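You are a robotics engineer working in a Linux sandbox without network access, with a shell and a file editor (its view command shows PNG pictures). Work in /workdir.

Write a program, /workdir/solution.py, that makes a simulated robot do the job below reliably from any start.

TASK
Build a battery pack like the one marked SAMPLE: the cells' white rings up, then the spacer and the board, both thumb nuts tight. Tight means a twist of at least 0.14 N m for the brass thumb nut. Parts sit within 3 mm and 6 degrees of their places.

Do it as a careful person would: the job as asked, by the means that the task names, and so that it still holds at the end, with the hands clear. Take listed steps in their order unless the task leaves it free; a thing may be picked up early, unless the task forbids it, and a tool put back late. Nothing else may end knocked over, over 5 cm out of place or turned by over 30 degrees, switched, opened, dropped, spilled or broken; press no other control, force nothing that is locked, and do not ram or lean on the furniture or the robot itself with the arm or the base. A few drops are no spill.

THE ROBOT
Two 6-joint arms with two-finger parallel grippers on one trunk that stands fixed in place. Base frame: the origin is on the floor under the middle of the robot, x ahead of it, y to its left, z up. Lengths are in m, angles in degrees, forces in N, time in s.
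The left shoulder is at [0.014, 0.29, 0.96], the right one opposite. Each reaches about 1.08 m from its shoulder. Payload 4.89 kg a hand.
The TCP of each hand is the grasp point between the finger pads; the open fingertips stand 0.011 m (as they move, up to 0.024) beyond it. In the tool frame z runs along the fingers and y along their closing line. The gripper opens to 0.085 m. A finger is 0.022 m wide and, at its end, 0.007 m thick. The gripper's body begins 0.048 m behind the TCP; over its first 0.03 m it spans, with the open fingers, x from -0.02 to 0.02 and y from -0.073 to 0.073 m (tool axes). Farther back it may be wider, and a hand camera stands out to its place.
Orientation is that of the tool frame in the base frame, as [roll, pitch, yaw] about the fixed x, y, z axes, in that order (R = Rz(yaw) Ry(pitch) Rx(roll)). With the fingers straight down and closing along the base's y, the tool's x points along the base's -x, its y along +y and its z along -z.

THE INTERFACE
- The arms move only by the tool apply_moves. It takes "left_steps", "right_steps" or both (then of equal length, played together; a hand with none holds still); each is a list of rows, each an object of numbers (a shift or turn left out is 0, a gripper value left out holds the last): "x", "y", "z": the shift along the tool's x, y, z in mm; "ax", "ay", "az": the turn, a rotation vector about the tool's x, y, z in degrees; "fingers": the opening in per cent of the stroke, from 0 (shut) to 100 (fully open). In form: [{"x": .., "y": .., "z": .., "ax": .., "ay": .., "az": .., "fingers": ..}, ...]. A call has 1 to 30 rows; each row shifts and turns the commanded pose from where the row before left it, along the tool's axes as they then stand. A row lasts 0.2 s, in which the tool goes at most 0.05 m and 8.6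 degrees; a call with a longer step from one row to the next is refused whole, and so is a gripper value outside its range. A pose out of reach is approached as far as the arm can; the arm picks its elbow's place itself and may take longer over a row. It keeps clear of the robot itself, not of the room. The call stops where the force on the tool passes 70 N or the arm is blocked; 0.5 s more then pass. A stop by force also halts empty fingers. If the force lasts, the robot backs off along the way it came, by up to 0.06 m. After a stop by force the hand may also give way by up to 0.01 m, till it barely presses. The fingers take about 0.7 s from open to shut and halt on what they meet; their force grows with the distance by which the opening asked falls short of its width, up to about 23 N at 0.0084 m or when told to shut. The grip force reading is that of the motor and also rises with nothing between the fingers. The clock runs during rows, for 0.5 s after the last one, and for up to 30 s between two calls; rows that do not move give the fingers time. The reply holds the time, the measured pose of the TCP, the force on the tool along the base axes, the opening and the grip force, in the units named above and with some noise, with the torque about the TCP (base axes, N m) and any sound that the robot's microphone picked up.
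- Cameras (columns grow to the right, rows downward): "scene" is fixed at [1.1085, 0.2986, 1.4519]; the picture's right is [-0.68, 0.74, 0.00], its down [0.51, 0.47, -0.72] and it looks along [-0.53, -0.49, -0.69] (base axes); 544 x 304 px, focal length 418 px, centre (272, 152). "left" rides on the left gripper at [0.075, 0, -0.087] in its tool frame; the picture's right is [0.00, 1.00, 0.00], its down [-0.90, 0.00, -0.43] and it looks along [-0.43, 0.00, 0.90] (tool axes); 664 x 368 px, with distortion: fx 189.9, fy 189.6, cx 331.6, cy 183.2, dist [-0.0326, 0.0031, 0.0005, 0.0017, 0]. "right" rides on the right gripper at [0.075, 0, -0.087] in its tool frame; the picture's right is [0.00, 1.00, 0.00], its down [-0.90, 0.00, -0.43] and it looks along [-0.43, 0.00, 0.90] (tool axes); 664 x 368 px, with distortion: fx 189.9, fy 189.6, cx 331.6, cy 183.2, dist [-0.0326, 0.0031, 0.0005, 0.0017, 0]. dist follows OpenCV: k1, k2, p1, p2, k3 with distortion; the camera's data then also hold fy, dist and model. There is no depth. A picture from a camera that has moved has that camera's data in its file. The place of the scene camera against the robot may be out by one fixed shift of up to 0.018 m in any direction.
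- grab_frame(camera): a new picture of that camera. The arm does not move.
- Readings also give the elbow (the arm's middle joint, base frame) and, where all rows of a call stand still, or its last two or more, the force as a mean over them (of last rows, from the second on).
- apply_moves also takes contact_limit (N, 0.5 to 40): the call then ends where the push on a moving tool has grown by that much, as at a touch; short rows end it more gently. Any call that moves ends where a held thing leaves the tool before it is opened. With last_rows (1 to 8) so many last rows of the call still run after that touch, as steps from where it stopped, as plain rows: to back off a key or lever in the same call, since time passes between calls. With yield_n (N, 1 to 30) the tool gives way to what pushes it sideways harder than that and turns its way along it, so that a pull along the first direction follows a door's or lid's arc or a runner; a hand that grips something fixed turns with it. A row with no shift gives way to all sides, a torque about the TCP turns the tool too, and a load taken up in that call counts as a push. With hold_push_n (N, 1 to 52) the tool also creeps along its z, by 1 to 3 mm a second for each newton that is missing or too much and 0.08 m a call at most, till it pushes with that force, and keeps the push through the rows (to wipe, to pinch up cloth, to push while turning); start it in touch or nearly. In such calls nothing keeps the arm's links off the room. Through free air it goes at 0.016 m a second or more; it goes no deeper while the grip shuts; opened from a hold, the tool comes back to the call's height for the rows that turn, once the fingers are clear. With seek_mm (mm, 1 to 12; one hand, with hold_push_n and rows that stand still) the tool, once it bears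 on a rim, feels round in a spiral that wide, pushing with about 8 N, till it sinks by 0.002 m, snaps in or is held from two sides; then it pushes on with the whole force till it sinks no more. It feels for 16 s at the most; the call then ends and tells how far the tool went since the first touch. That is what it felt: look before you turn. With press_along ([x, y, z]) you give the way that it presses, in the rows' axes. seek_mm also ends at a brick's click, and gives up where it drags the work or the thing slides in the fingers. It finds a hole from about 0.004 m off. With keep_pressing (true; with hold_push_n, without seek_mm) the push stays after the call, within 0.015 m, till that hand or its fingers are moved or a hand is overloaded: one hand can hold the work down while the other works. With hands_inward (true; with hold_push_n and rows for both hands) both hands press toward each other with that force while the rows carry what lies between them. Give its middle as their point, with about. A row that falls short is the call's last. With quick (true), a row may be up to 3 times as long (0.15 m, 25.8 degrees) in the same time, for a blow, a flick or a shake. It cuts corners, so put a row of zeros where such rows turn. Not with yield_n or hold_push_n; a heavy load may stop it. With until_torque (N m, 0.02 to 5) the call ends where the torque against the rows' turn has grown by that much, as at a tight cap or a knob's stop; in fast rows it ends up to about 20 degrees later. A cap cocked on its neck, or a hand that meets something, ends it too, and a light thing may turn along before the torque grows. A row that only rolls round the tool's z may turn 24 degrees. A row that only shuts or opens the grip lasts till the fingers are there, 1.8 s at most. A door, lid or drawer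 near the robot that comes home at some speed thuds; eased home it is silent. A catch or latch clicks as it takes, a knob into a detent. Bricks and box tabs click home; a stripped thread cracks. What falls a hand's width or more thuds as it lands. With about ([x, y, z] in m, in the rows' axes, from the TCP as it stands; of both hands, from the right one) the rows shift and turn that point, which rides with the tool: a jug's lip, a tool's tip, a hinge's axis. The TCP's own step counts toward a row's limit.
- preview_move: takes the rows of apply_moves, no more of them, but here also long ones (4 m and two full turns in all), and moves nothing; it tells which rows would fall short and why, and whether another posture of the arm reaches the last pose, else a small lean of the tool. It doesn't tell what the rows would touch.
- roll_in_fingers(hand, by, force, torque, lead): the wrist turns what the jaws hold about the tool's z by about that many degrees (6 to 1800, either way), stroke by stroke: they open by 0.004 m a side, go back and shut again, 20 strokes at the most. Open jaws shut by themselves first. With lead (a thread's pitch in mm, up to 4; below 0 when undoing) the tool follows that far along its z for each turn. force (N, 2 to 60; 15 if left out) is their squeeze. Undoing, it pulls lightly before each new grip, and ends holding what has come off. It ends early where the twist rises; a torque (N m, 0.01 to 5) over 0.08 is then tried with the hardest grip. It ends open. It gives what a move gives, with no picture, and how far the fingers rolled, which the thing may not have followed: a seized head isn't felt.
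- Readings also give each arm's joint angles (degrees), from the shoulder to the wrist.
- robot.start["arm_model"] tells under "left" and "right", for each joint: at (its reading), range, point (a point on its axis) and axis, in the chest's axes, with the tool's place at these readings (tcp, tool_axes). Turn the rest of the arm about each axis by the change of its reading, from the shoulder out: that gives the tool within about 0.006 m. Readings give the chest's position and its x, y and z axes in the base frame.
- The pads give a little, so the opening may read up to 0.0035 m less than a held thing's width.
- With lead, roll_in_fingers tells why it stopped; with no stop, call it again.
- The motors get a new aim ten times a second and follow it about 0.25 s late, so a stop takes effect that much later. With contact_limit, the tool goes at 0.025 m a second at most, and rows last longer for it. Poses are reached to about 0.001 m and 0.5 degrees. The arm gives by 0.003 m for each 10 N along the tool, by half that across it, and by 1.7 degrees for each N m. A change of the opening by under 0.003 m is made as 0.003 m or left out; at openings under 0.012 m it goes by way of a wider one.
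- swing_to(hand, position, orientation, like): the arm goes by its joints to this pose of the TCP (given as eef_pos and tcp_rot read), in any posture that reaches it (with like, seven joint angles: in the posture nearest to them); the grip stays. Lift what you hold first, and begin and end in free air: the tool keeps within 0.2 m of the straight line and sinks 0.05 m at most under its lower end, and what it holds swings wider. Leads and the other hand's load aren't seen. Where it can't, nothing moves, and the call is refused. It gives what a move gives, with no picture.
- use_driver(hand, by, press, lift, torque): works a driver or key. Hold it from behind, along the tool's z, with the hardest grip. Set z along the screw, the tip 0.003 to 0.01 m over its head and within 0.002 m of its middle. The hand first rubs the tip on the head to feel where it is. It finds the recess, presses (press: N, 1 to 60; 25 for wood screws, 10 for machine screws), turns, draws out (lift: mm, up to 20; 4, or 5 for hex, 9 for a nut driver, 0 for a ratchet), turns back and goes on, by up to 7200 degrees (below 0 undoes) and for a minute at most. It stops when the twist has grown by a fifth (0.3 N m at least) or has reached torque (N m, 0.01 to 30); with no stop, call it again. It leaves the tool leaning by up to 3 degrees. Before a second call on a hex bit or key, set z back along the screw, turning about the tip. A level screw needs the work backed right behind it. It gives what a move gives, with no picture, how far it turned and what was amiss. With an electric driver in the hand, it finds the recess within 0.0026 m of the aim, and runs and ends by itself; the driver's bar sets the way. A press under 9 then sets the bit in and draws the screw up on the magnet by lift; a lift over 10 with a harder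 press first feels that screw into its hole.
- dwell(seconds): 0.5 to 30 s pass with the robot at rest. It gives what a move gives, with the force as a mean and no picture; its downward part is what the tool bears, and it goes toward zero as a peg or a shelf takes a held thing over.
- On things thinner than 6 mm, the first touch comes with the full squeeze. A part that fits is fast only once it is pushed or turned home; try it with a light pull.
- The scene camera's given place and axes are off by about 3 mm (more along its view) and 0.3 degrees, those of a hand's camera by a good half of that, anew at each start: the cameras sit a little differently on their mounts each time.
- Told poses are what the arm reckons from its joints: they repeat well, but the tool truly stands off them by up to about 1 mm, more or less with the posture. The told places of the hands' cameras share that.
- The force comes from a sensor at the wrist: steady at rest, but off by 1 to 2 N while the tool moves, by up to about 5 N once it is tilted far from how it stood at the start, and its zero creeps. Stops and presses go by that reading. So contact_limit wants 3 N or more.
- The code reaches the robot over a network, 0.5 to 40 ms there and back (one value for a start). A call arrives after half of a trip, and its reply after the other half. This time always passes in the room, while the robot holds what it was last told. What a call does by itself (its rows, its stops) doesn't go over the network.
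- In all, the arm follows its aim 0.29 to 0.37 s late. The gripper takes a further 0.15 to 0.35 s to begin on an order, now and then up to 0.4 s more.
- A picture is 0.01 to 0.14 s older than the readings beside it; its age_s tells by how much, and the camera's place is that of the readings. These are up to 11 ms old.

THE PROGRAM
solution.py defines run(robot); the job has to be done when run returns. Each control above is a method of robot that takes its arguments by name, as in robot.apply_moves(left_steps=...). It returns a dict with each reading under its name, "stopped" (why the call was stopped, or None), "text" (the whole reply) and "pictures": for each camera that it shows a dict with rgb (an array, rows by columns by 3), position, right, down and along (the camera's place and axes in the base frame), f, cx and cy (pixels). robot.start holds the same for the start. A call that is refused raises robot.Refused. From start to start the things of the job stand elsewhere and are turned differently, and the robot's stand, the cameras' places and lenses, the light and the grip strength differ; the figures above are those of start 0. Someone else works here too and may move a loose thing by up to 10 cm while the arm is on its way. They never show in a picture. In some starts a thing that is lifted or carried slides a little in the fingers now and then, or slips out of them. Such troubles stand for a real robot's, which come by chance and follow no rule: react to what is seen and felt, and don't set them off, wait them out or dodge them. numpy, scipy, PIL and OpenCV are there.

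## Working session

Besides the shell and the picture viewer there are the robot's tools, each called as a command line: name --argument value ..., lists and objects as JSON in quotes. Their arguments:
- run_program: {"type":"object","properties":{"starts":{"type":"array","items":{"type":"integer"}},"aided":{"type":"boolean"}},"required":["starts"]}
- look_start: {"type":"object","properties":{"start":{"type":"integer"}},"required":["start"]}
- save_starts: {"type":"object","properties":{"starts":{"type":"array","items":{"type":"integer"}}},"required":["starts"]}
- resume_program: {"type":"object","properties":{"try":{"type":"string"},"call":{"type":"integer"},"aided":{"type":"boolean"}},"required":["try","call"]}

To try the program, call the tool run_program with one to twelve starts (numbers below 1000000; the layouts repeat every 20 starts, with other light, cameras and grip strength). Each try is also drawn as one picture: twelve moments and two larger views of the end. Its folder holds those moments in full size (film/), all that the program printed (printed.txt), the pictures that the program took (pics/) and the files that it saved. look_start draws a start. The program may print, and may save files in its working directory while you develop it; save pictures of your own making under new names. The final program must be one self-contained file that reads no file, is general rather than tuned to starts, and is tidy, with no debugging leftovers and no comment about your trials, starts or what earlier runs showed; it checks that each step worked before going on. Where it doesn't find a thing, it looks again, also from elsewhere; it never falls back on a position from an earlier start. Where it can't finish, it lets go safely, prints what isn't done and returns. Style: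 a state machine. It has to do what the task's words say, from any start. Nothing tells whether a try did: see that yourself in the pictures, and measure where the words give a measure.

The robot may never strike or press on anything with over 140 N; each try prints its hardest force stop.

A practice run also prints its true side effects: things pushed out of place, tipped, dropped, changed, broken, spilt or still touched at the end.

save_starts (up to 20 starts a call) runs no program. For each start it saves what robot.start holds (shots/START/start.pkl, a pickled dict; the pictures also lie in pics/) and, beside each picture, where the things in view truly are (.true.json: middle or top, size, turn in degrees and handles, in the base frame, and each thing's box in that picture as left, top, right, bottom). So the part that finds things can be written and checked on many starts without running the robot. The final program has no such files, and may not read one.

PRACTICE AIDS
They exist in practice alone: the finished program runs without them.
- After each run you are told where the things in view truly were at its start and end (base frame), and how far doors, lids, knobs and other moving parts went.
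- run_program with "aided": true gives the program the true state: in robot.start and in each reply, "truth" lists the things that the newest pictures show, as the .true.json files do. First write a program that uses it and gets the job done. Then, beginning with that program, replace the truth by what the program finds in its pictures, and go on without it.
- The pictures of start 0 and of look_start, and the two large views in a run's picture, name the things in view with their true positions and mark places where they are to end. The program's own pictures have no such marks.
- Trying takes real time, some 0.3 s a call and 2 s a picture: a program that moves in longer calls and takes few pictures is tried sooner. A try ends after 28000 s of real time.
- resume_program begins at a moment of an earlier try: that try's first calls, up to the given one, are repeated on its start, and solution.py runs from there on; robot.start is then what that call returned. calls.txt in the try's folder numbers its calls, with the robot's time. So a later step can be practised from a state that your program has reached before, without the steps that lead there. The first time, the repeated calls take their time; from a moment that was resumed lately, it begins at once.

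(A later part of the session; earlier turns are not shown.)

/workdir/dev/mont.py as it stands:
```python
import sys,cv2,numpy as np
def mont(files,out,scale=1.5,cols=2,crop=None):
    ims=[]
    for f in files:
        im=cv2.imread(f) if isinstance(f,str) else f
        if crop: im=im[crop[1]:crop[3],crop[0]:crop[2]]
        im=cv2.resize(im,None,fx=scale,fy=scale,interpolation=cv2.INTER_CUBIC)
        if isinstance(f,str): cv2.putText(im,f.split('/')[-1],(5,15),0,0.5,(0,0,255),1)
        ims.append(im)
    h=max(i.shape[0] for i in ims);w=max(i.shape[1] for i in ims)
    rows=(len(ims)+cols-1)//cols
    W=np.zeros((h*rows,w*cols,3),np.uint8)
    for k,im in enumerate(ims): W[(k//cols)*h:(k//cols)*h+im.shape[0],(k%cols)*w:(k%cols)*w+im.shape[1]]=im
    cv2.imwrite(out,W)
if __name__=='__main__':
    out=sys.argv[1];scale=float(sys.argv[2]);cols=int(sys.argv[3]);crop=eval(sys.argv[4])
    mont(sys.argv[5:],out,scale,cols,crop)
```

```bash
cd /workdir && cat src/f_room.py; sed -n 1,270p src/g_job.py
```

```text
# ---------------------------------------------------------------- the work place

JAW_MARGIN = 12 * MM

# The space that a hand needs to turn a nut, and to grip a thing.
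SWEEP = Shape([Prism(0, 0, 76, 45, 400), Prism(0, 0, 102, 100, 140)])
ELBOW_ROOM = Shape([Prism(0, 0, 50, 0, 20)])


class Room:
    """What is known of the work place, and where it leaves room for the hands."""

    def __init__(self, bench):
        self.bench, self.sample, self.base = bench, None, None
        self.loose, self.filled = [], []

    def pack(self):
        return [self.base] + [seat.moved(self.base.pose) for seat in self.filled] if self.base else []

    def around(self, *but):
        """All that stands around the pack."""
        things = [self.sample, Thing(BENCH_RESTS, self.bench), *self.loose]
        return [thing for thing in things if thing and thing not in but]

    def things(self, *but):
        return [thing for thing in self.pack() + self.around() if thing not in but]

    def cover(self, *but):
        """The things that may hide others."""
        return [thing for thing in self.things(*but) if thing.shape is not BENCH_RESTS]

    def lying(self, part):
        return [thing for thing in self.loose if thing.shape is part]

    def put_base(self, where):
        """Note the base's pose, with its x axis to the left."""
        self.base = Thing(BASE, where if where[1, 0] > 0 else where @ turn(EZ, 180))

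    def on_bench(self, points, margin=0.0):
        return (np.abs(carry(inv(self.bench), points)[:, :2]) < np.array(BENCH_HALF) * MM - margin).all(1)

    def heights(self, points):
        """How far the points are over the work board or the table."""
        return points[:, 2] - self.bench[2, 3] + ~self.on_bench(points) * BENCH_THICK * MM

    def lift_of(self, part, where):
        """How far the part's lowest point is over the ground."""
        return self.heights(Thing(PACK if part is SAMPLE else part, where).skin).min()

    def search(self, part, views, plane, half, cover):
        """Fits of all parts of that kind that lie in the views, the surest first.

        One view tells the distance poorly, so each fit is slid along the line of sight till it rests."""
        singles, found = [], []
        for view in views:
            for single in find_part(part, view, plane, half, cover):
                lift, sight = self.lift_of(part, single.pose), single.pose[:3, 3] - view.eye[:3, 3]
                if -16 * MM < lift < 24 * MM:
                    single.pose = pose(sight * (part.rest * MM - lift) / sight[2]) @ single.pose
                    singles.append(single)
        for single in sorted(singles, key=lambda each: -each.share):
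            middle = Thing(part, single.pose).middle
            if all(part.hull.distance(carry(inv(other.pose), [middle])) > 6 * MM for other in found):
                found.append(single)
        return found

    def clearance(self, tool, opening, things, load=None):
        """The least distance of a hand and its load from the things, and of its body from the ground."""
        body = Thing(hand_body(round(opening, 3)), tool)
        gaps = [body.gap(things), self.heights(body.skin[body.shape.skin[:, 2] < -10 * MM]).min()]
        return min(gaps + [load.moved(tool).gap(things)] if load else gaps)

    def raised(self, hand, tool, height):
        """The tool pose, lifted till the hand and its load are that high over the work board."""
        lowest = Thing(hand_body(round(hand.opening if hand.load else 0.0, 3)), tool).skin[:, 2].min()
        if hand.load:
            lowest = min(lowest, hand.load.moved(tool).skin[:, 2].min())
        return shift(z=max(0.0, self.bench[2, 3] + height - lowest)) @ tool

    def way(self, hand, goal):
        """Poses that lead to the goal over all things: low with a load, high without."""
        things, opening = self.things(), hand.opening if hand.load else STROKE
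        for height in (0.02, 0.04, 0.065, 0.1, 0.13) if hand.load else (0.1, 0.13, 0.075, 0.05, 0.03):
            via = [self.raised(hand, tool, height) for tool in (hand.pose, goal)]
            if hand.reaches(*via, goal) and all(self.clearance(tool, opening, things, hand.load) > 7 * MM
                                                for tool in hand.line(*via, 0.02)):
                return via + [goal]
        return None

    def grip_for(self, hand, thing, things):
        """The best tool pose at which that hand can grip the thing among the others, or None."""
        part, options = thing.shape, []
        near = [other for other in things if np.linalg.norm(other.skin - thing.at, axis=1).min() < 0.2]
        for cost, pinch in part.pinches(thing.pose):
            tool = pinch @ shift(z=-fingertip(part.width * MM))
            options.append((cost + abs(hand.stance(tool)[6] + 10 * hand.outward) / 25, tool))
        best = (np.inf, None)
        for cost, tool in sorted(options, key=lambda option: option[0]):
            if cost < best[0]:
                gap = self.clearance(tool, part.width * MM + JAW_MARGIN, near)
                cost += 4 * max(0.0, 7 - gap / MM)
                if gap > -0.5 * MM and cost < best[0] and hand.reaches(shift(z=0.04) @ tool, tool):
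                    best = (cost, tool)
        return best[1]

    def steadying_grip(self, hand, base, things, margin=0.0):
        """The tool pose at which the hand holds its end of the pack, clear of the other hand on the far nut."""
        end = base @ turn(EZ, 90 - 90 * hand.outward)
        things = things + [Thing(SWEEP, end @ shift(STUDS[0] * MM, 0, NUT_HOME * MM)),
                           Thing(NUT, end @ shift(STUDS[1] * MM, 0, (NUT_HOME + NUT.home) * MM))]
        best = (margin, None)
        for height, lean, yaw in itertools.product((POST_TOP + 2, CELL_TOP - 7), (50, 42, 35), (180, 0)):
            pinch = end @ shift(STUDS[1] * MM, 0, height * MM) @ turn(EY, lean) @ turn(EZ, yaw) @ DOWN
            tool = pinch @ shift(z=-fingertip(SPACER.width * MM))
            gap = min(self.clearance(tool, SPACER.width * MM + 2 * JAW_MARGIN, things), 15 * MM)
            if gap > best[0] + MM and hand.reaches(shift(z=0.06) @ tool, tool):
                best = (gap, tool)
        return best[1]

    def hinders(self, thing, site, hands):
        """Whether the loose thing is in the way of a pack at that pose, or out of reach behind it."""
        pack = Thing(PACK, site)
        gap = pack.gap([thing], 0.075)
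        return gap < 8 * MM or gap < 0.075 and all(self.grip_for(hand, thing, [pack]) is None for hand in hands)

    def suits(self, site, hands, loose):
        """Whether the pack can be built at this pose while these loose things lie where they do."""
        pack, fixed = Thing(PACK, site), self.around(*self.loose)
        return (self.on_bench(pack.skin, 3 * MM).all() and pack.gap(fixed + loose) >= 8 * MM
                and all(hand.reaches(*[site @ shift(x * MM, 0, 0.14) @ DOWN for x in STUDS]) for hand in hands)
                and not any(self.hinders(thing, site, hands) for thing in loose)
                and all(self.steadying_grip(hand, site, fixed, 6 * MM) is not None for hand in hands))

    def site(self, hands, loose):
        """The pose on the work board at which to build, or None."""
        places = sorted(itertools.product(range(-50, 86, 15), range(-55, 36, 15), (0, -15, 15)),
                        key=lambda p: np.hypot(p[0] - 25, p[1] + 10) + 2 * abs(p[2]))
        sites = (self.bench @ flat((x * MM, y * MM, 0), 90 + yaw) for x, y, yaw in places)
        return next((site for site in sites if self.suits(site, hands, loose)), None)

    def spots(self, part, near, things):
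        """Poses on the work board with room for the part, those with much room and nearby first."""
        grid = itertools.product(range(-90, 91, 20), range(-270, 271, 20), (0, 90))
        places = sorted((self.bench @ flat((x * MM, y * MM, 0), yaw) for x, y, yaw in grid),
                        key=lambda place: np.linalg.norm(place[:2, 3] - near[:2]))
        footprint = Shape([Prism(0, 0, np.array(part.half) + 4, 0, 90)])
        for margin, place in itertools.product((25 * MM, 12 * MM), places):
            spot = Thing(footprint, place)
            if self.on_bench(spot.skin, 8 * MM).all() and spot.gap(things) > margin:
                yield place


# ---------------------------------------------------------------- the job

TIGHT = 0.22
THREAD_PITCH = 0.8
CELL_OVERLAP = 20 * MM
LEVEL = 2.5
MOST_SETBACKS, MOST_STEPS = 20, 200

# Where a hand looks over the table from: x, y (outward), height (m) from the work board's middle, and lean.
STATIONS = ((-0.04, 0.16, 0.26, -10), (0.05, 0.22, 0.2, 4), (-0.05, 0.02, 0.19, 12), (0.1, 0.0, 0.19, -8),
            (-0.02, 0.4, 0.24, 0), (0.14, 0.3, 0.24, -15))
TABLE_HALF = (0.3, 0.52)


class Job:
    """The state machine. Each state does one step, checks it and returns the next state."""

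    def __init__(self, robot):
        self.rig = Rig(robot)
        self.left, self.right = self.hands = self.rig.hands
        self.room = self.site = None
        self.calibrated, self.tight, self.mirages = [], [], []

    def carrier(self):
        return next((hand for hand in self.hands if hand.load), None)

    def next_seat(self):
        return next((seat for seat in SEATS if seat not in self.room.filled), None)

    def hand_at(self, seat):
        """The hand on the seat's side of the pack."""
        return self.left if seat.at[0] > 0 else self.right

    # ---- getting about

    def travel(self, hand, goal, opening=STROKE, alone=True):
        if alone:
            self.park(hand.other)
        way = self.room.way(hand, goal)
        if way is None:
            raise Setback(f"the {hand.side} hand has no free way")
        hand.move(*way, opening=None if hand.load else opening, step=0.03 if hand.load else 0.04)

    def park(self, hand):
        place = self.room.bench @ shift(-0.06, 0.4 * hand.outward, 0.2) @ DOWN
        if apart(hand.pose, place)[0] > 0.02:
            self.travel(hand, place, alone=False)

    def withdraw(self, hand):
        """Go straight up, over the height of the pack or as far as the arm reaches."""
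        for height in (0.1, 0.07, 0.04):
            goal = self.room.raised(hand, hand.pose, height)
            if hand.reaches(goal):
                hand.move(goal, step=0.02)
                return

    def look_from(self, hand, tool):
        """A view from that pose, or from as near to it as the arm gets."""
        inward = unit((hand.chain.points[0] - tool[:3, 3]) * (1, 1, 0))
        for back in np.arange(0, 0.21, 0.03):
            if hand.reaches(pose(inward * back) @ tool):
                self.travel(hand, pose(inward * back) @ tool)
                return hand.look()
        raise Setback(f"the {hand.side} camera cannot get near enough")

    # ---- seeing

    def take_stock(self, views):
        """Find the things in the views; tells whether all that the job needs is surely there."""
        room, table = self.room, self.room.bench @ shift(0.05)
        held = [hand.load.shape for hand in self.hands if hand.load]
        room.loose = []
        for found in room.search(SAMPLE, views, table, TABLE_HALF, [])[::-1]:
            if found.share > LIKELY and (room.sample is None or np.linalg.norm(found.pose[:3, 3] - room.sample.at) < 0.11):
                room.sample = Thing(PACK, found.pose)
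        complete = room.sample is not None and (BASE in held or self.find_base(views, table))
        for part in (SPACER, BOARD, CELL, NUT):
            count = [seat.shape for seat in SEATS if seat not in room.filled].count(part) - held.count(part)
            found = room.search(part, views, table, TABLE_HALF, room.cover()) if count > 0 else []
            found = [each for each in found if each.share > SURE or not any(
                mirage.shape is part and np.linalg.norm(mirage.at - each.pose[:3, 3]) < 0.04 for mirage in self.mirages)]
            room.loose += [Thing(part, each.pose) for each in found[:count]]
            complete &= sum(each.share > LIKELY for each in found) >= count
        return complete

    def find_base(self, views, table):
        """Look for the base where it was, else by the uppermost long part of the pack; tells whether it is found."""
        room = self.room
        if room.base and self.track_base(views):
            return True
        self.site = None
        top = next((seat for seat in reversed(room.filled) if isinstance(seat.shape, Strip)), Thing(BASE, np.eye(4)))
        if top.shape is BASE:
            found = room.search(BASE, views, table, TABLE_HALF, [room.sample])
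        else:
            plane = table @ top.pose @ shift(z=-top.shape.rest * MM)
            found = [each for view in views for each in find_part(top.shape, view, plane, TABLE_HALF, [room.sample])]
        for each in found:
            room.put_base(each.pose @ inv(top.pose))
            if each.share > SURE and not room.filled or self.track_base(views, loosely=True):
                return True
        room.base = None
        return False

    def track_base(self, views, loosely=False):
        """Fit the base anew where it was; tells whether it is there."""
        room = self.room
        found = Fit(room.base.pose, 0.0, 0)
        if loosely or tilt_of(found.pose) > LEVEL:
            found = BASE.refine(found.pose, views, room.cover(room.base))
        if tilt_of(found.pose) <= LEVEL:
            guess = flat(found.pose[:3, 3], yaw_of(found.pose))
            found = fit(BASE, views, guess, (6, 6, 2, 0.1, 0.1, 5), (8, 6, 4, 3, 2, 1.5), room.cover(room.base))
        if found.share < LIKELY or found.count < 12:
            return False
        room.put_base(found.pose)
        return True

    def confirm_base(self, views, loosely=False):
        if not self.track_base(views, loosely):
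            raise Setback("the base is not where it was")

    def examine(self, hand, thing, yaw):
        """The thing as two close views from over it show it."""
        room, part = self.room, thing.shape
        over = flat([*thing.at[:2], room.bench[2, 3] + 0.125], yaw) @ DOWN
        side = np.sign(over[:3, 1] @ (hand.chain.points[0] - thing.at))
        views = [self.look_from(hand, station) for station in (over @ shift(-0.055, 0.055 * side), over)]
        if part is BASE:
            self.confirm_base(views, loosely=True)
            return room.base
        cover, plane = room.cover(thing), flat([*thing.at[:2], room.bench[2, 3]], 0)
        found = [part.refine(each.pose, views, cover)
                 for each in room.search(part, views, plane, (0.03 + part.half[0] * 2 * MM,) * 2, cover)]
        found = [each for each in found if each.share > 0.6 and room.lift_of(part, each.pose) > -4.5 * MM]
        if not found:
            self.mirages.append(thing)
            raise Setback(f"the {part.name} is not where it was")
        best = max(found, key=lambda each: each.share - 3 * np.linalg.norm(each.pose[:3, 3] - thing.at))
        room.loose[room.loose.index(thing)] = seen = Thing(part, best.pose)
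        return seen

    def gauge(self, hand, *seats):
        """How high over these seats their parts are, seen from the pack's side; infinite where none is seen."""
        room, heights = self.room, []
        middle, yaw = carry(room.base.pose, EZ * 0.045), yaw_of(room.base.pose) - 90
        view = self.look_from(hand, hand.facing(middle, 0.21, yaw, -12))
        self.confirm_base([view])
        for seat in seats:
            others = [room.base] + [other.moved(room.base.pose) for other in room.filled if other is not seat]
            fits = [fit(seat.shape, [view], room.base.pose @ shift(z=high * MM) @ seat.pose, (0.5, 0.5, 3, 1, 1, 0.5),
                        (4, 3, 2, 1.5), others) for high in {0, seat.shape.home}]
            found = max(fits, key=lambda each: each.share)
            seen = found.share > DOUBTFUL and found.count > 15
            heights.append((inv(room.base.pose @ seat.pose) @ found.pose)[2, 3] if seen else np.inf)
        return heights

    def note_seat(self, hand, seat):
        """Look whether the seat has its part, and note that."""
        room = self.room
        if seat not in room.filled:
            room.filled.append(seat)
        try:
            sits = False
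            sits = -3 * MM < self.gauge(hand, seat)[0] < (seat.shape.home + 3) * MM
        finally:
            if not sits:
                room.filled.remove(seat)
        return sits

    # ---- handling

    def can_get(self, thing, *ignored):
        return any(self.room.grip_for(hand, thing, self.room.things(thing, *ignored)) is not None for hand in self.hands)

    def choose_grip(self, hands, thing):
        others = self.room.around() if thing.shape is BASE else self.room.things(thing)
        for hand in hands:
            tool = self.room.grip_for(hand, thing, others)
            if tool is not None:
                return hand, tool
        raise Setback(f"no hand can get at the {thing.shape.name}")

    def pick_up(self, hands, thing):
        """Look closely, grip and lift; gives the hand that holds the thing."""
        room, part = self.room, thing.shape
        for _ in range(3):
            hand, tool = self.choose_grip(hands, thing)
            before, thing = thing, self.examine(hand, thing, hand.stance(tool)[6])
            if np.linalg.norm(thing.at - before.at) < 0.02 and self.choose_grip(hands, thing)[0] is hand:
                break
        hand, tool = self.choose_grip([hand], thing)
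        hover = next((high for high in (0.09, 0.065) if hand.reaches(shift(z=high) @ tool)), 0.04)
        self.travel(hand, shift(z=hover) @ tool, part.width * MM + JAW_MARGIN)
        hand.feel(shift(z=0.025) @ tool)
        hand.settle(shift(z=max(0.025, hand.pose[2, 3] - tool[2, 3])) @ tool)
        if hand.feel(tool, step=0.002) > 4 * MM:
            raise Setback(f"the fingers met something on their way to the {part.name}")
        if hand.reading("ft_force")[2] > 2.5:
            hand.move(shift(z=0.7 * MM) @ hand.pose)
        hand.take(thing)
        if part is BASE:
            room.base = None
        else:
            room.loose.remove(thing)
        hand.move(shift(z=0.025) @ hand.pose, step=0.008)
        hand.look()
        return hand

    def set_down(self, hand, places):
        """Lay the load on the first of the places at which that can be done."""
        room, part = self.room, hand.load.shape
        places, things = list(itertools.islice(places, 12)), room.things()
        yaws = range(0, 360, 90 if part is NUT else 180)
        for lie, place in itertools.product(part.lies(), places):
            laid = [Thing(part, place @ turn(EZ, yaw) @ lie) for yaw in yaws]
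            laid = [thing.moved(shift(z=place[2, 3] - thing.skin[:, 2].min())) for thing in laid]
            for thing in sorted(laid, key=lambda each: apart(each.pose @ inv(hand.load.pose), hand.pose)[1]):
                tool = thing.pose @ inv(hand.load.pose)
                fingers = room.heights(Thing(hand_body(round(hand.opening, 3)), tool).skin).min()
                if (fingers > -2.5 * MM and room.clearance(tool, hand.opening + JAW_MARGIN, things) > 4 * MM
                        and hand.reaches(shift(z=0.02) @ tool, tool)):
                    self.travel(hand, shift(z=0.02) @ tool)
                    hand.look()
                    if hand.feel(shift(z=-6 * MM) @ thing.pose @ inv(hand.load.pose), step=0.002) > 13 * MM:
                        raise Setback(f"the {part.name} met something on its way down")
                    thing = hand.load.moved(hand.pose)
                    hand.release(JAW_MARGIN)
                    room.put_base(thing.pose) if part is BASE else room.loose.append(thing)
                    self.withdraw(hand)
                    return
        raise Setback(f"there is no room to put the {part.name} down")

    def lay_aside(self, hand, *keep_clear):
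        """Put the load on a free spot of the work board."""
        room = self.room
        self.set_down(hand, room.spots(hand.load.shape, hand.pose[:3, 3], room.things() + list(keep_clear)))

    def let_go(self, hand):
        """Open a hand that carries nothing and take it off whatever it is at."""
        if hand.opening < (SPACER.width + 2) * MM:
            hand.release()
        back = hand.pose @ shift(z=-0.04)
        if angle(hand.pose[:3, 2], -EZ) > 25 and hand.reaches(back):
            hand.move(back, step=0.02)

    # ---- states

    def find_work_board(self):
        pictures = self.rig.robot.start["pictures"]
        scene = Camera(pictures["scene"], np.eye(4))
        views = [View(scene, pictures["scene"], None)]
        views += [View(hand.camera, pictures[hand.side], hand.opening) for hand in self.hands]
        stations = [(0.55, 0.15), (0.7, 0.2), (0.45, 0.3)]
        while (bench := find_bench(views, (0.65, 0.0), np.arange(0.6, 0.9, 0.01))) is None:
            if not stations:
                raise Setback("the work board is nowhere in sight")
            x, y = stations.pop(0)
            for hand in self.hands:
                hand.move(shift(x, y * hand.outward, 1.08) @ DOWN)
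                views.append(hand.look())
        self.room = Room(fit_bench(views, bench))
        return self.survey

    def survey(self):
        """Look over the table, from more and more places, till all that is still needed is found."""
        room, views, seat = self.room, [], self.next_seat()
        for x, y, z, lean in STATIONS:
            for hand in self.hands:
                views.append(self.look_from(hand, room.bench @ shift(x, y * hand.outward, z) @ DOWN @ turn(EY, lean)))
```

```bash
cd /workdir && sed -n 271,545p src/g_job.py; cat dev/t_log.py dev/t_noroll.py dev/build.sh dev/sub.py dev/lg.sh
```

```text
            if not self.calibrated:
                room.bench = fit_bench(views, room.bench)
            if self.take_stock(views):
                break
            if len(views) == 2 and seat and self.site is not None and not self.carrier():
                if self.note_seat(self.right, seat) and self.take_stock(views):
                    break
        if room.sample is None or not (room.base or BASE in [hand.load.shape for hand in self.hands if hand.load]):
            raise Setback("the base or the sample is not to be seen")
        return self.calibrate if len(self.calibrated) < len(self.hands) else self.decide

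    def calibrate(self):
        """Fit each camera's place on its hand to views of a green board from several sides."""
        room = self.room
        for hand in self.hands:
            if hand in self.calibrated:
                continue
            boards = room.lying(BOARD) if hand is self.right else []
            part, thing = (BOARD, boards[0]) if boards else (SAMPLE, room.sample)
            middle = carry(thing.pose, EZ * part.origin * MM)
            views = [self.look_from(hand, hand.facing(middle, far, yaw, lean))
                     for yaw, far, lean in ((0, 0.22, -12), (0, 0.21, 24), (80, 0.21, 0), (-80, 0.21, 0))]
            slack, cover = (8, 8, 8, 1, 1, 4), room.cover(thing)
            rough = fit(part, views[1:2], thing.pose, slack, (10, 8, 6, 4), cover)
            found = fit(part, views, rough.pose, slack, (10, 8, 6, 4, 3, 2, 1.5, 1.5), cover, mount_slack=(5, 0.3))
            if found.share < 0.8:
                hand.camera.mount = hand.camera.told_mount.copy()
                raise Setback(f"the views of the {hand.side} camera do not agree")
            self.calibrated.append(hand)
        return self.decide

    def decide(self):
        hand, seat = self.carrier(), self.next_seat()
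        if hand and hand.load.shape is BASE:
            return self.set_base
        if hand:
            part, held = hand.load.shape, hand.load.pose
            if seat is None or part is not seat.shape or self.site is None or hand.failures > 2:
                return self.put_back
            if part is CELL and abs(held[2, 2]) < 0.75:
                return self.pass_cell
            askew = abs(held[1, 2]) > 0.14 or angle(held[:3, 2], -EZ) > 30
            return self.put_back if askew else self.seat_part
        if self.site is None:
            return self.choose_site
        if seat:
            return self.fetch_part
        return self.tighten_nut if len(self.tight) < len(STUDS) else self.inspect

    def choose_site(self):
        """Build where the base stands if both hands can work there; else move it, or clear a place for it."""
        room = self.room
        base = self.examine(self.left if room.base.at[1] > 0.1 else self.right, room.base, 0).pose
        fit_to_build = tilt_of(base) <= LEVEL and abs(wrap(yaw_of(base) - yaw_of(room.bench) - 90, 180)) < 25
        if len(room.filled) > len(CUPS) or fit_to_build and room.suits(base, self.hands, room.loose):
            self.site = base
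        elif room.site(self.hands, room.loose) is not None:
            self.pick_up((self.right, self.left), room.base)
        else:
            site = room.site(self.hands, [])
            blockers = [thing for thing in room.loose if site is not None and room.hinders(thing, site, self.hands)]
            if not blockers:
                raise Setback("there is no room to build the pack")
            self.lay_aside(self.pick_up((self.right, self.left), blockers[0]), Thing(PACK, site))
        return self.decide

    def set_base(self):
        room, hand = self.room, self.carrier()
        site = room.site(self.hands, room.loose)
        if site is None or hand.failures > 2:
            return self.put_back
        self.set_down(hand, [site])
        base = self.examine(hand, room.base, 0).pose
        if tilt_of(base) <= LEVEL and np.linalg.norm(base[:3, 3] - site[:3, 3]) < 8 * MM:
            self.site = base
        return self.decide

    def put_back(self):
        self.lay_aside(self.carrier())
        return self.decide

    def fetch_part(self):
        seat = self.next_seat()
        part = seat.shape
        first = self.hand_at(seat) if part is NUT else self.left if part is CELL else self.right
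        side = -first.outward if part is NUT else 1
        things = sorted(self.room.lying(part), key=lambda thing: thing.at[1] * side)
        if not things:
            raise Setback(f"no {part.name} is to be seen")
        for thing in things:
            if self.can_get(thing):
                self.pick_up((first, first.other), thing)
                return self.decide
        for thing, blocker in itertools.product(things, self.room.loose):
            if blocker is not thing and self.can_get(thing, blocker) and self.can_get(blocker):
                self.lay_aside(self.pick_up((first, first.other), blocker), Thing(ELBOW_ROOM, pose(thing.at)))
                return self.decide
        raise Setback(f"no hand can get at the {part.name}")

    def pass_cell(self):
        """The other hand takes the cell by its ring, along the fingers."""
        room, giver = self.room, self.carrier()
        taker = giver.other

        def grip_on(cell):
            tip = CELL.end * MM - CELL_OVERLAP + fingertip(CELL.width * MM)
            return frame(carry(cell, EZ * tip), -cell[:3, 2], -EZ)

        for height, x in itertools.product((0.13, 0.16, 0.19), (-0.02, -0.05, 0.02)):
            cell = frame(carry(room.bench, (x, 0, height)), (0, taker.outward, 1), (0, giver.outward, 1))
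            offered = cell @ inv(frame(giver.load.at, giver.load.pose[:3, 2], -EZ))
            poses = ((giver, offered), (taker, grip_on(cell)))
            if all(hand.reaches(tool) and room.clearance(tool, 0.06, room.things()) > 0.02 for hand, tool in poses):
                break
        else:
            raise Setback("there is no room to pass the cell over")
        self.travel(giver, offered)
        giver.look()
        cell = giver.load.moved(giver.pose)
        self.travel(taker, grip_on(cell.pose) @ shift(z=-0.045), 0.06, alone=False)
        found = fit(CELL, [taker.look()], cell.pose, (2.5, 2.5, 2, 1, 1, 0.1), (6, 4, 3, 2, 1.5),
                    [Thing(hand_front(giver.opening), giver.pose)])
        if found.share > DOUBTFUL:
            cell = Thing(CELL, found.pose)
        tool = grip_on(cell.pose)
        taker.move(tool @ shift(z=-0.03), opening=0.036)
        if taker.feel(tool) > 4 * MM:
            raise Setback("the fingers met something on their way to the cell")
        taker.take(cell)
        giver.release(0.02)
        giver.move(giver.pose @ shift(z=-0.05), step=0.02)
        self.park(giver)
        return self.decide

    def seat_part(self):
        room, hand, seat = self.room, self.carrier(), self.next_seat()
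        part = seat.shape
        flipped = (hand.pose @ hand.load.pose)[:3, 0] @ room.base.pose[:3, 0] < 0
        yaw = {CELL: 0, NUT: -90}.get(part, 180 * flipped)

        def goal(height):
            return room.base.pose @ shift(z=height * MM) @ seat.pose @ turn(EZ, yaw) @ inv(hand.load.pose)

        def height():
            return (inv(goal(0) @ hand.load.pose) @ hand.pose @ hand.load.pose)[2, 3] / MM

        high = STUD_TOP + 9 - seat.skin[:, 2].min() / MM
        aside = room.base.pose[:3, 1] * (0.06 if part.round else 0.1)
        views = [self.look_from(hand, pose(aside) @ goal(high + 25))]
        self.confirm_base(views)
        self.travel(hand, goal(high))
        if high > part.mouth + 12:
            hand.feel(goal(part.mouth + 6))
        views.append(hand.look())
        self.confirm_base(views)
        hand.settle(goal(part.mouth + 3))
        hand.feel(goal(part.home), step=0.002)
        seek = False
        for _ in range(5):
            before = height()
            hand.press(part.push, 3, **({"seek_mm": 3} if seek else {}))
            sinking = before - height() > 2.5
            if height() < part.home + 2.5 and not sinking:
                break
            seek = not (seek or sinking)
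        else:
            hand.move(shift(z=(high - height()) * MM) @ hand.pose, step=0.004)
            raise Setback(f"the {part.name} does not go home")
        hand.release()
        self.withdraw(hand)
        if not self.note_seat(hand, seat):
            raise Setback(f"the {part.name} does not sit in its place")
        return self.decide

    def tighten_nut(self):
        """One hand holds the pack by its far end, the other runs the nut down."""
        room = self.room
        seat = next(seat for seat in SEATS if seat.shape is NUT and seat not in self.tight)
        driver = self.hand_at(seat)
        holder = driver.other
        if self.gauge(holder, seat)[0] > NUT.mouth * MM:
            room.filled.remove(seat)
            raise Setback("the nut is not on its stud")
        steady = room.steadying_grip(holder, room.base.pose, room.around())
        if steady is None:
            raise Setback("the pack cannot be held for tightening")
        self.travel(holder, shift(z=0.06) @ steady, SPACER.width * MM + 2 * JAW_MARGIN)
        if holder.feel(steady) > 4 * MM:
            raise Setback("the fingers met something on their way to the pack")
        holder.grip(0)
        if not holder.holds(SPACER):
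            raise Setback("the hand has missed the pack")

        def on_nut(height):
            tip = height + (NUT.wheel[0] + 2.5) * MM + fingertip(NUT.width * MM)
            return room.base.pose @ seat.pose @ flat((0, 0, tip), -90) @ DOWN

        self.travel(driver, on_nut(0.035), 0.06, alone=False)
        view = driver.look()
        view.blinds.append(Thing(hand_body(round(holder.opening, 3)), holder.pose))
        self.confirm_base([view])
        driver.settle(on_nut(0.02))
        driver.grip(NUT.width * MM + JAW_MARGIN)
        if driver.feel(on_nut(0), step=0.002) > 4 * MM:
            raise Setback("the fingers met something on their way to the nut")
        for _ in range(6):
            stopped = self.rig.call("roll_in_fingers", hand=driver.side, by=1800, lead=THREAD_PITCH, torque=TIGHT)["stopped"]
            if stopped:
                break
            driver.settle(pose(on_nut(0)[:3, 3], driver.pose[:3, :3]))
        self.withdraw(driver)
        self.park(driver)
        holder.release(2 * JAW_MARGIN)
        self.withdraw(holder)
        if "rose to the torque" not in (stopped or ""):
            raise Setback(f"the nut did not get tight: {stopped}")
        if self.gauge(holder, seat)[0] > 2 * MM:
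            raise Setback("the nut is not down on the board")
        self.tight.append(seat)
        return self.decide

    def inspect(self):
        if np.abs(self.gauge(self.right, *SEATS[len(CUPS) + 1:])).max() > 2.5 * MM:
            self.tight.clear()
            raise Setback("the last look shows the board or a nut out of its place")
        for hand in self.hands:
            self.park(hand)
        print("The pack is built and both nuts are tight.")
        return None

    def recover(self):
        """Get the hands clear, keeping what they carry, and look at everything again."""
        if self.room is None:
            return self.find_work_board
        for hand in sorted(self.hands, key=lambda each: each.load is not None):
            hand.failures += 1
            if not hand.load:
                self.let_go(hand)
            self.withdraw(hand)
        return self.survey

    def give_up(self):
        """Put down what is held, get clear and tell what is left to do."""
        for hand in self.hands if self.room else ():
            for step in [self.lay_aside, self.sink] * bool(hand.load) + [self.let_go, self.withdraw]:
                with contextlib.suppress(Setback, self.rig.robot.Refused):
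                    if hand.load or step in (self.let_go, self.withdraw):
                        step(hand)
        filled = self.room.filled if self.room else []
        missing = [seat.shape.name for seat in SEATS if seat not in filled]
        print(f"Not done. Still to be put in: {', '.join(missing) or 'nothing'}. Nuts not tight: {len(STUDS) - len(self.tight)}.")

    def sink(self, hand):
        """Lower the load onto whatever is under it."""
        hand.feel(shift(z=-self.room.heights(hand.load.moved(hand.pose).skin).min()) @ hand.pose)


def run(robot):
    job = Job(robot)
    state, setbacks = job.find_work_board, 0
    for _ in range(MOST_STEPS):
        try:
            state = state()
        except (Setback, robot.Refused) as trouble:
            print(f"Setback in {state.__name__}: {trouble}")
            state, setbacks = job.recover, setbacks + 1
        if state is None:
            return
        if setbacks > MOST_SETBACKS:
            break
    job.give_up()

# ======== dev logging
import pickle as _pk, time as _tm, os as _os, resource as _rs, signal as _sg
MOST_SETBACKS=int(7)
class _Dog(BaseException): pass
def _bark(*a): raise _Dog('watchdog')
try:
    _rs.setrlimit(_rs.RLIMIT_CPU,(1100,1100)); _sg.signal(_sg.SIGVTALRM,_bark); _sg.setitimer(_sg.ITIMER_VIRTUAL,700)
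except Exception as _e: print('no watchdog',_e)
def _pp(m): return f"{np.round(m[:3,3]*1000,1).tolist()} rpy {np.round(Rotation.from_matrix(m[:3,:3]).as_euler('xyz',degrees=True),1).tolist()}"
def _dd(a,b): return np.round(untwist(inv(a)@b)*[1e3,1e3,1e3,57.3,57.3,57.3],1).tolist()
_LOG=open('log.txt','w'); _V=[]; _J=[None]; _N=[0]
def _p(*a):
    print(*a,file=_LOG,flush=True)
    if _LOG.tell()>2e6 or _tm.process_time()>900: raise _Dog('watchdog')
def _wrap(cls,name,after=None,before=None):
    f=getattr(cls,name)
    def g(*a,**k):
        b=before(*a,**k) if before else None
        r=f(*a,**k)
        if after: after(r,b,*a,**k)
        return r
    g.__name__=name; setattr(cls,name,g)
for _n in 'find_work_board survey calibrate choose_site set_base put_back fetch_part pass_cell seat_part tighten_nut inspect recover give_up'.split():
    _wrap(Job,_n,before=lambda j,n=_n:(_J.__setitem__(0,j),_p(f"== {n} t={j.rig.readings['time_s']} cpu={_tm.process_time():.0f} call={_N[0]+max(len(_V)-3,0)}")))
_v0=View.__init__
def _vi(self,camera,picture,opening):
    _v0(self,camera,picture,opening); self.n=len(_V); self.pic=picture; self.op=opening; _V.append(self)
View.__init__=_vi
_wrap(Hand,'look',after=lambda r,b,h:_p(f"  look #{r.n} {h.side}",*( (h.load.shape.name,'held',_pp(h.load.pose),'d',_dd(b,h.load.pose)) if h.load else ())),before=lambda h:h.load.pose if h.load else None)
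_wrap(Hand,'feel',after=lambda r,b,h,g,**k:_p(f"  feel {h.side} left {_dd(g,h.pose)} F {h.reading('ft_force').tolist()} {'STOP' if h.rig.readings['stopped'] else ''}"))
_wrap(Hand,'press',after=lambda r,b,h,*a,**k:_p(f"  press {a} {k} moved {_dd(b,h.pose)} F {h.reading('ft_force').tolist()} {h.rig.readings['stopped']}"),before=lambda h,*a,**k:h.pose)
_wrap(Hand,'take',after=lambda r,b,h,t:_p(f"  take {h.side} {t.shape.name} w={h.opening} held {_pp(h.load.pose)} tool {_pp(h.pose)}"))
_wrap(Job,'examine',after=lambda r,b,j,h,t,tool:_p(f"  examine {t.shape.name} {_pp(r.pose)} moved {np.round((r.at-t.at)*1e3,1).tolist()} shares {[round(float(f[2]),2) for f in _F[-4:]]}"))
_wrap(Room,'search',after=lambda r,b,j,p,v,*a:_p(f"  search {p.name} views {[x.n for x in v]}",[(np.round(f.pose[:3,3]*1e3).astype(int).tolist(),round(float(f.share),2)) for f in r[:7]]))
_wrap(Job,'track_base',after=lambda r,b,j,v,*a,**k:_p(f"  base {r} {_pp(j.room.base.pose)} d {_dd(b,j.room.base.pose)} share {_F[-1][2]:.2f}/{_F[-1][3]}"),before=lambda j,v,*a,**k:j.room.base.pose)
_wrap(Job,'gauge',after=lambda r,b,j,h,*s:_p("  gauge",[x.shape.name for x in s],[round(float(x)*1e3,1) for x in r],'shares',[(round(float(f[2]),2),f[3]) for f in _F[-sum(1+(x.shape is NUT) for x in s):]]))
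_wrap(Room,'site',after=lambda r,b,room,*a:_p("  site",None if r is None else _pp(inv(room.bench)@r)))
def _call(r,b,rig,c,**k):
    _N[0]+=1
    if c=='roll_in_fingers': _p(f"  roll {r['stopped']} rolled {r.get('fingers rolled')} strokes {r.get('strokes')} pos {r[k['hand']+'_eef_pos']} F {r['left_ft_force']} {r['right_ft_force']}")
    for l in r['text'].split('\n'):
        if 'sound' in l.lower() or 'heard' in l.lower(): _p('  ~~',l[:150])
_wrap(Rig,'call',after=_call)
_F=[]; _fit=fit
def fit(shape,views,guess,*a,**k):
    r=_fit(shape,views,guess,*a,**k); _F.append((getattr(shape,'name','x'),[v.n for v in views],r.share,r.count,r.pose))
    if k.get('mount_slack'): _p('  cal',_pp(r.pose),round(r.share,2),_dd(views[0].camera.told_mount,views[0].camera.mount))
    if k.get('prior') is not None: _p(f'    inhand share {r.share:.2f}/{r.count}')
    return r
_run=run
_print=print
def print(*a,**k):
    _print(*a,**k)
    if 'file' not in k: _p('!!',*a)
def run(robot):
    try: _run(robot)
    except _Dog:
        import traceback; _print(traceback.format_exc()[-1500:])
    finally:
        _pk.dump(dict(views=[dict(pic=v.pic,opening=v.op,told=v.camera.told_mount,mount=v.camera.mount,balance=v.camera.balance) for v in _V],fits=_F),open('views.pkl','wb'))

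# ======== dev: skip the thread turning
_FAKE=[]; _c0=Rig.call; _g0=Job.gauge
def _c1(rig,c,**k):
    if c!='roll_in_fingers': return _c0(rig,c,**k)
    _FAKE.append(k['hand']); return {'stopped':'rose to the torque'}
def _g1(j,h,*seats): return [x-(4*MM if s.shape is NUT and j.hand_at(s).side in _FAKE else 0) for x,s in zip(_g0(j,h,*seats),seats)]
Rig.call=_c1; Job.gauge=_g1
#!/bin/bash
# usage: build.sh pattern extra...
cd /workdir; cat src/$1_*.py > solution.py; shift; for f in "$@"; do cat $f >> solution.py; done; python3 -m py_compile solution.py && echo built $(wc -l < solution.py)
def sub(f,a,b):
    f='/workdir/src/'+f; s=open(f).read(); assert s.count(a)==1,(f,s.count(a),a); open(f,'w').write(s.replace(a,b))
#!/bin/bash
# context around setbacks
grep -B${2:-6} '^!!' runs/$1/log.txt | cut -c1-210
```

```bash
cd /workdir && ls runs | tail -20; grep -n "nut" runs/016_start9/log.txt | cut -c1-220 | sed -n 1,80p; cat dev/vw.py dev/o11.py dev/lib.py
```

```text
008_start5
008_start9
009_start14
010_start14
011_start14
012_start14
013_start14
014_start14
015_start0
015_start1
015_start14
015_start5
016_start10
016_start11
016_start13
016_start17
016_start2
016_start3
016_start4
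016_start9
10:  search nut views [3, 4] [([584, -321, 753], 0.95), ([572, 60, 750], 0.94), ([586, -291, 758], 0.64), ([587, -338, 759], 0.63), ([586, -267, 758], 0.62)]
190:  search nut views [59, 60] [([588, -322, 755], 0.87), ([586, -286, 759], 0.74)]
191:  examine nut [587.9, -321.8, 754.7] rpy [0.0, 0.0, 0.0] moved [3.8, -1.0, 1.6] shares [0.83, 0.85, 0.63, 0.66]
194:  take right nut w=0.0209 held [-0.2, 0.0, 21.9] rpy [180.0, 0.0, 180.0] tool [587.9, -322.3, 776.6] rpy [180.0, 0.0, -165.0]
196:  look #61 right nut held [-0.2, 0.1, 21.8] rpy [180.0, 1.0, -180.0] d [-0.0, 0.1, 0.1, -0.0, -1.0, -0.0]
199:  look #62 right nut held [0.1, 0.1, 21.6] rpy [-180.0, 1.4, 180.0] d [-0.2, -0.0, 0.2, 0.0, -0.4, 0.0]
202:  look #63 right nut held [-0.1, 0.0, 21.8] rpy [180.0, 0.8, -180.0] d [0.2, -0.1, -0.2, -0.0, 0.6, -0.0]
208:  gauge ['nut'] [4.0] shares [(0.87, 72), (0.87, 72)]
212:  search nut views [65, 66] [([573, 60, 750], 0.86)]
213:  examine nut [573.5, 60.0, 750.1] rpy [2.2, 88.0, 177.8] moved [1.2, -0.5, 0.3] shares [0.85, 0.78, 0.85, 0.69]
216:!! Setback in fetch_part: the left hand has missed the nut
224:  search nut views [67, 68] [([739, -88, 753], 0.86), ([577, 56, 757], 0.85), ([732, -188, 758], 0.79), ([588, -321, 758], 0.68), ([587, -268, 758], 0.67), ([586, -288, 758], 0.66)]
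231:!! Setback in fetch_part: no hand can get at the nut
239:  search nut views [71, 72] [([739, -88, 753], 0.91), ([577, 60, 755], 0.87), ([732, -188, 755], 0.77), ([588, -321, 758], 0.7), ([587, -268, 758], 0.69), ([586, -288, 758], 0.68)]
246:!! Setback in fetch_part: no hand can get at the nut
253:  search nut views [75, 76] [([739, -89, 753], 0.91), ([578, 56, 757], 0.86), ([732, -189, 755], 0.8), ([588, -321, 758], 0.68), ([587, -268, 758], 0.68), ([586, -288, 758], 0.64)]
255:!! Setback in fetch_part: no hand can get at the nut
262:  search nut views [77, 78] [([578, 60, 750], 0.98), ([738, -89, 753], 0.88), ([730, -187, 758], 0.82), ([588, -321, 758], 0.68), ([587, -268, 758], 0.67), ([586, -288, 758], 0.65)]
266:  search nut views [79, 80] [([579, 62, 756], 0.83)]
267:!! Setback in fetch_part: the nut is not where it was
274:  search nut views [81, 82] [([739, -88, 753], 0.91), ([578, 56, 757], 0.86), ([730, -187, 758], 0.81), ([586, -288, 758], 0.73), ([588, -334, 758], 0.65), ([587, -268, 758], 0.65), ([585, -316, 758], 0.58)]
276:!! Setback in fetch_part: no hand can get at the nut
283:  search nut views [83, 84] [([579, 60, 750], 0.98), ([739, -89, 753], 0.91), ([730, -187, 758], 0.82), ([588, -321, 758], 0.71), ([587, -271, 758], 0.65), ([589, -304, 758], 0.61)]
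287:  search nut views [85, 86] [([578, 60, 753], 0.86)]
288:!! Setback in fetch_part: the nut is not where it was
295:  search nut views [87, 88] [([739, -89, 753], 0.93), ([578, 56, 757], 0.88), ([732, -189, 755], 0.85), ([587, -268, 758], 0.66), ([587, -288, 758], 0.65), ([588, -321, 758], 0.64)]
297:!! Setback in fetch_part: no hand can get at the nut
299:!! Not done. Still to be put in: nut. Nuts not tight: 2.
# usage: vw.py out scale cols run:view ...
import sys,pickle,cv2,numpy as np
sys.path.insert(0,'/workdir/dev'); from mont import mont
ims=[];C={}
for a in sys.argv[4:]:
    r,ns=a.split(':')
    if r not in C: C={r:pickle.load(open(f'/workdir/runs/{r}/views.pkl','rb'))}
    for n in ns.split(','):
        im=np.ascontiguousarray(C[r]['views'][int(n)]['pic']['rgb'][...,::-1]); cv2.putText(im,f'{r} #{n}',(5,15),0,0.5,(0,0,255),1); ims.append(im)
mont(ims,sys.argv[1],float(sys.argv[2]),int(sys.argv[3]))
exec(open('/workdir/dev/lib.py').read())
import sys
ims=[]
for a in sys.argv[3:]:
    run,name,ns=a.split(':'); V,F=runviews(run); part={p.name:p for p in (BASE,SPACER,BOARD,CELL,NUT,SAMPLE)}[name]
    for n in map(int,ns.split(',')):
        fs=[f for f in F if f[0]==name and n in f[1]]; f=max(fs,key=lambda f:(len(f[1]),f[2])); print(run,n,[(round(g[2],2),g[3]) for g in fs][-6:],pp(f[4]))
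        ims.append(show(V[n],part,f[4],float(sys.argv[1]),size=(400,400)))
mont(ims,'v/a6.png',1,int(sys.argv[2]))
import glob,pickle,sys
exec(''.join(open(f).read() for f in sorted(glob.glob('/workdir/src/[a-d]_*.py'))))
def tool_of(d,h): return pose(d[h+'_eef_pos'],Rotation.from_euler('xyz',d[h+'_tcp_rot'],degrees=True).as_matrix())
def show(view,shape,where,scale=4,reach=1.5,cover=(),size=None):
    pts,uv,n,t,f=find_edges(view,shape,where,reach,cover)
    p=view.project(carry(where,pts))
    im=cv2.resize(np.clip(view.rgb/1.3,0,1)[...,::-1]**0.7*255,None,fx=scale,fy=scale,interpolation=cv2.INTER_CUBIC).clip(0,255).astype(np.uint8)
    for a,b,ok in zip(p,uv,f):
        good=ok and np.linalg.norm(a-b)<0.9
        cv2.circle(im,tuple(((a+.5)*scale).astype(int).tolist()),1,(0,255,0) if good else (0,0,255),-1)
    if size:
        c=(p.min(0)+p.max(0))/2 if len(p) else view.project(where[:3,3])
        x0=int(np.clip(c[0]*scale-size[0]/2,0,im.shape[1]-size[0]));y0=int(np.clip(c[1]*scale-size[1]/2,0,im.shape[0]-size[1]))
        im=im[y0:y0+size[1],x0:x0+size[0]]
    return im
def pp(m): return f"{np.round(m[:3,3]*1000,2)} rpy {np.round(Rotation.from_matrix(m[:3,:3]).as_euler('xyz',degrees=True),2)}"
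sys.path.insert(0,'/workdir/dev'); sys.path.insert(0,'/workdir')
from mont import mont
def load(s,run='008'):
    d=pickle.load(open(f'/workdir/shots/{s}/start.pkl','rb'))
    cams={h:Camera(d['pictures'][h],tool_of(d,h)) for h in('left','right')}
    V={}
    for v in pickle.load(open(f'/workdir/runs/{run}_start{s}/views.pkl','rb')):
        V.setdefault((v['tag'],v['side']),[]).append(View(cams[v['side']],v['pic'],v['opening']))
    import os; os.chdir('/workdir')
    from truthtab import truth
    T={}
    for t in truth(s): T.setdefault(t['name'],[]).append(t)
    return d,cams,V,T
def calib(cams,V,T):
    t=T['protection board'][0]; g=flat([*t['centre'][:2],.758],t['yaw'])
    f=fit(BOARD,V['calR','right'][:1],g,(5,5,3,.2,.2,4),reaches=(8,6,4))
    f=fit(BOARD,V['calR','right'],f.pose,(8,8,8,.2,.2,4),reaches=(10,8,6,4,3,2,1.5,1.5),mount_slack=(5,.3),prior=g)
    t=T['sample battery pack'][0]; g=flat([*t['centre'][:2],.748],t['yaw'])
    f=fit(SAMPLE,V['calL','left'][:1],g,(5,5,3,.5,.5,4),reaches=(8,6,4))
    f=fit(SAMPLE,V['calL','left'],f.pose,(8,8,8,.5,.5,4),reaches=(10,8,6,4,3,2,1.5,1.5),mount_slack=(5,.3),prior=g)
def runviews(run):
    D=pickle.load(open(f'/workdir/runs/{run}/views.pkl','rb')); out=[]
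    for v in D['views']:
        c=Camera(v['pic'],np.eye(4)); c.told_mount,c.mount,c.balance=v['told'],v['mount'],v['balance']
        out.append(View(c,v['pic'],v['opening']))
    return out,D['fits']
```

```bash
cd /workdir && sed -n 208,222p runs/016_start9/log.txt | cut -c1-220; python3 dev/o11.py 6 3 016_start9:nut:65,66,79,80,85,86
```

```text
  gauge ['nut'] [4.0] shares [(0.87, 72), (0.87, 72)]
== fetch_part t=530.5 cpu=35 call=348
  look #65 left
  look #66 left
  search nut views [65, 66] [([573, 60, 750], 0.86)]
  examine nut [573.5, 60.0, 750.1] rpy [2.2, 88.0, 177.8] moved [1.2, -0.5, 0.3] shares [0.85, 0.78, 0.85, 0.69]
  feel left left [-0.3, -0.1, 0.6, 0.3, 0.2, 0.0] F [-0.7, 0.5, 0.5] 
  feel left left [-0.5, 0.9, 0.1, -0.2, -0.2, 0.1] F [-0.8, 0.9, 0.1] 
!! Setback in fetch_part: the left hand has missed the nut
== recover t=558.5 cpu=36 call=363
== survey t=563.5 cpu=36 call=367
  look #67 left
  look #68 right
  search sample views [67, 68] [([713, -63, 747], 0.98), ([785, 129, 748], 0.96)]
  base False [715.8, -64.2, 748.5] rpy [-0.0, 0.0, 69.6] d [0.0, 0.0, 0.0, 0.0, 0.0, 0.0] share 0.67/144
016_start9 65 [(np.float64(0.79), 77), (np.float64(0.86), 84), (np.float64(0.86), 84), (np.float64(0.51), 52), (np.float64(0.85), 176), (np.float64(0.69), 152)] [573.55  59.97 750.11] rpy [  2.2   88.02 177.81]
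016_start9 66 [(np.float64(0.58), 57), (np.float64(0.85), 93), (np.float64(0.85), 92), (np.float64(0.78), 83), (np.float64(0.85), 176), (np.float64(0.69), 152)] [573.55  59.97 750.11] rpy [  2.2   88.02 177.81]
016_start9 79 [(np.float64(0.81), 89), (np.float64(0.45), 50), (np.float64(0.83), 91), (np.float64(0.79), 87), (np.float64(0.61), 132), (np.float64(0.64), 141)] [576.52  60.16 750.07] rpy [17.18 62.76 37.49]
016_start9 80 [(np.float64(0.32), 36), (np.float64(0.48), 54), (np.float64(0.82), 93), (np.float64(0.79), 89), (np.float64(0.61), 132), (np.float64(0.64), 141)] [576.52  60.16 750.07] rpy [17.18 62.76 37.49]
016_start9 85 [(np.float64(0.83), 91), (np.float64(0.53), 58), (np.float64(0.87), 97), (np.float64(0.86), 96), (np.float64(0.66), 143), (np.float64(0.66), 144)] [577.16  61.4  751.85] rpy [179.22  36.13  93.17]
016_start9 86 [(np.float64(0.38), 42), (np.float64(0.52), 59), (np.float64(0.8), 90), (np.float64(0.78), 87), (np.float64(0.66), 143), (np.float64(0.66), 144)] [577.16  61.4  751.85] rpy [179.22  36.13  93.17]
```

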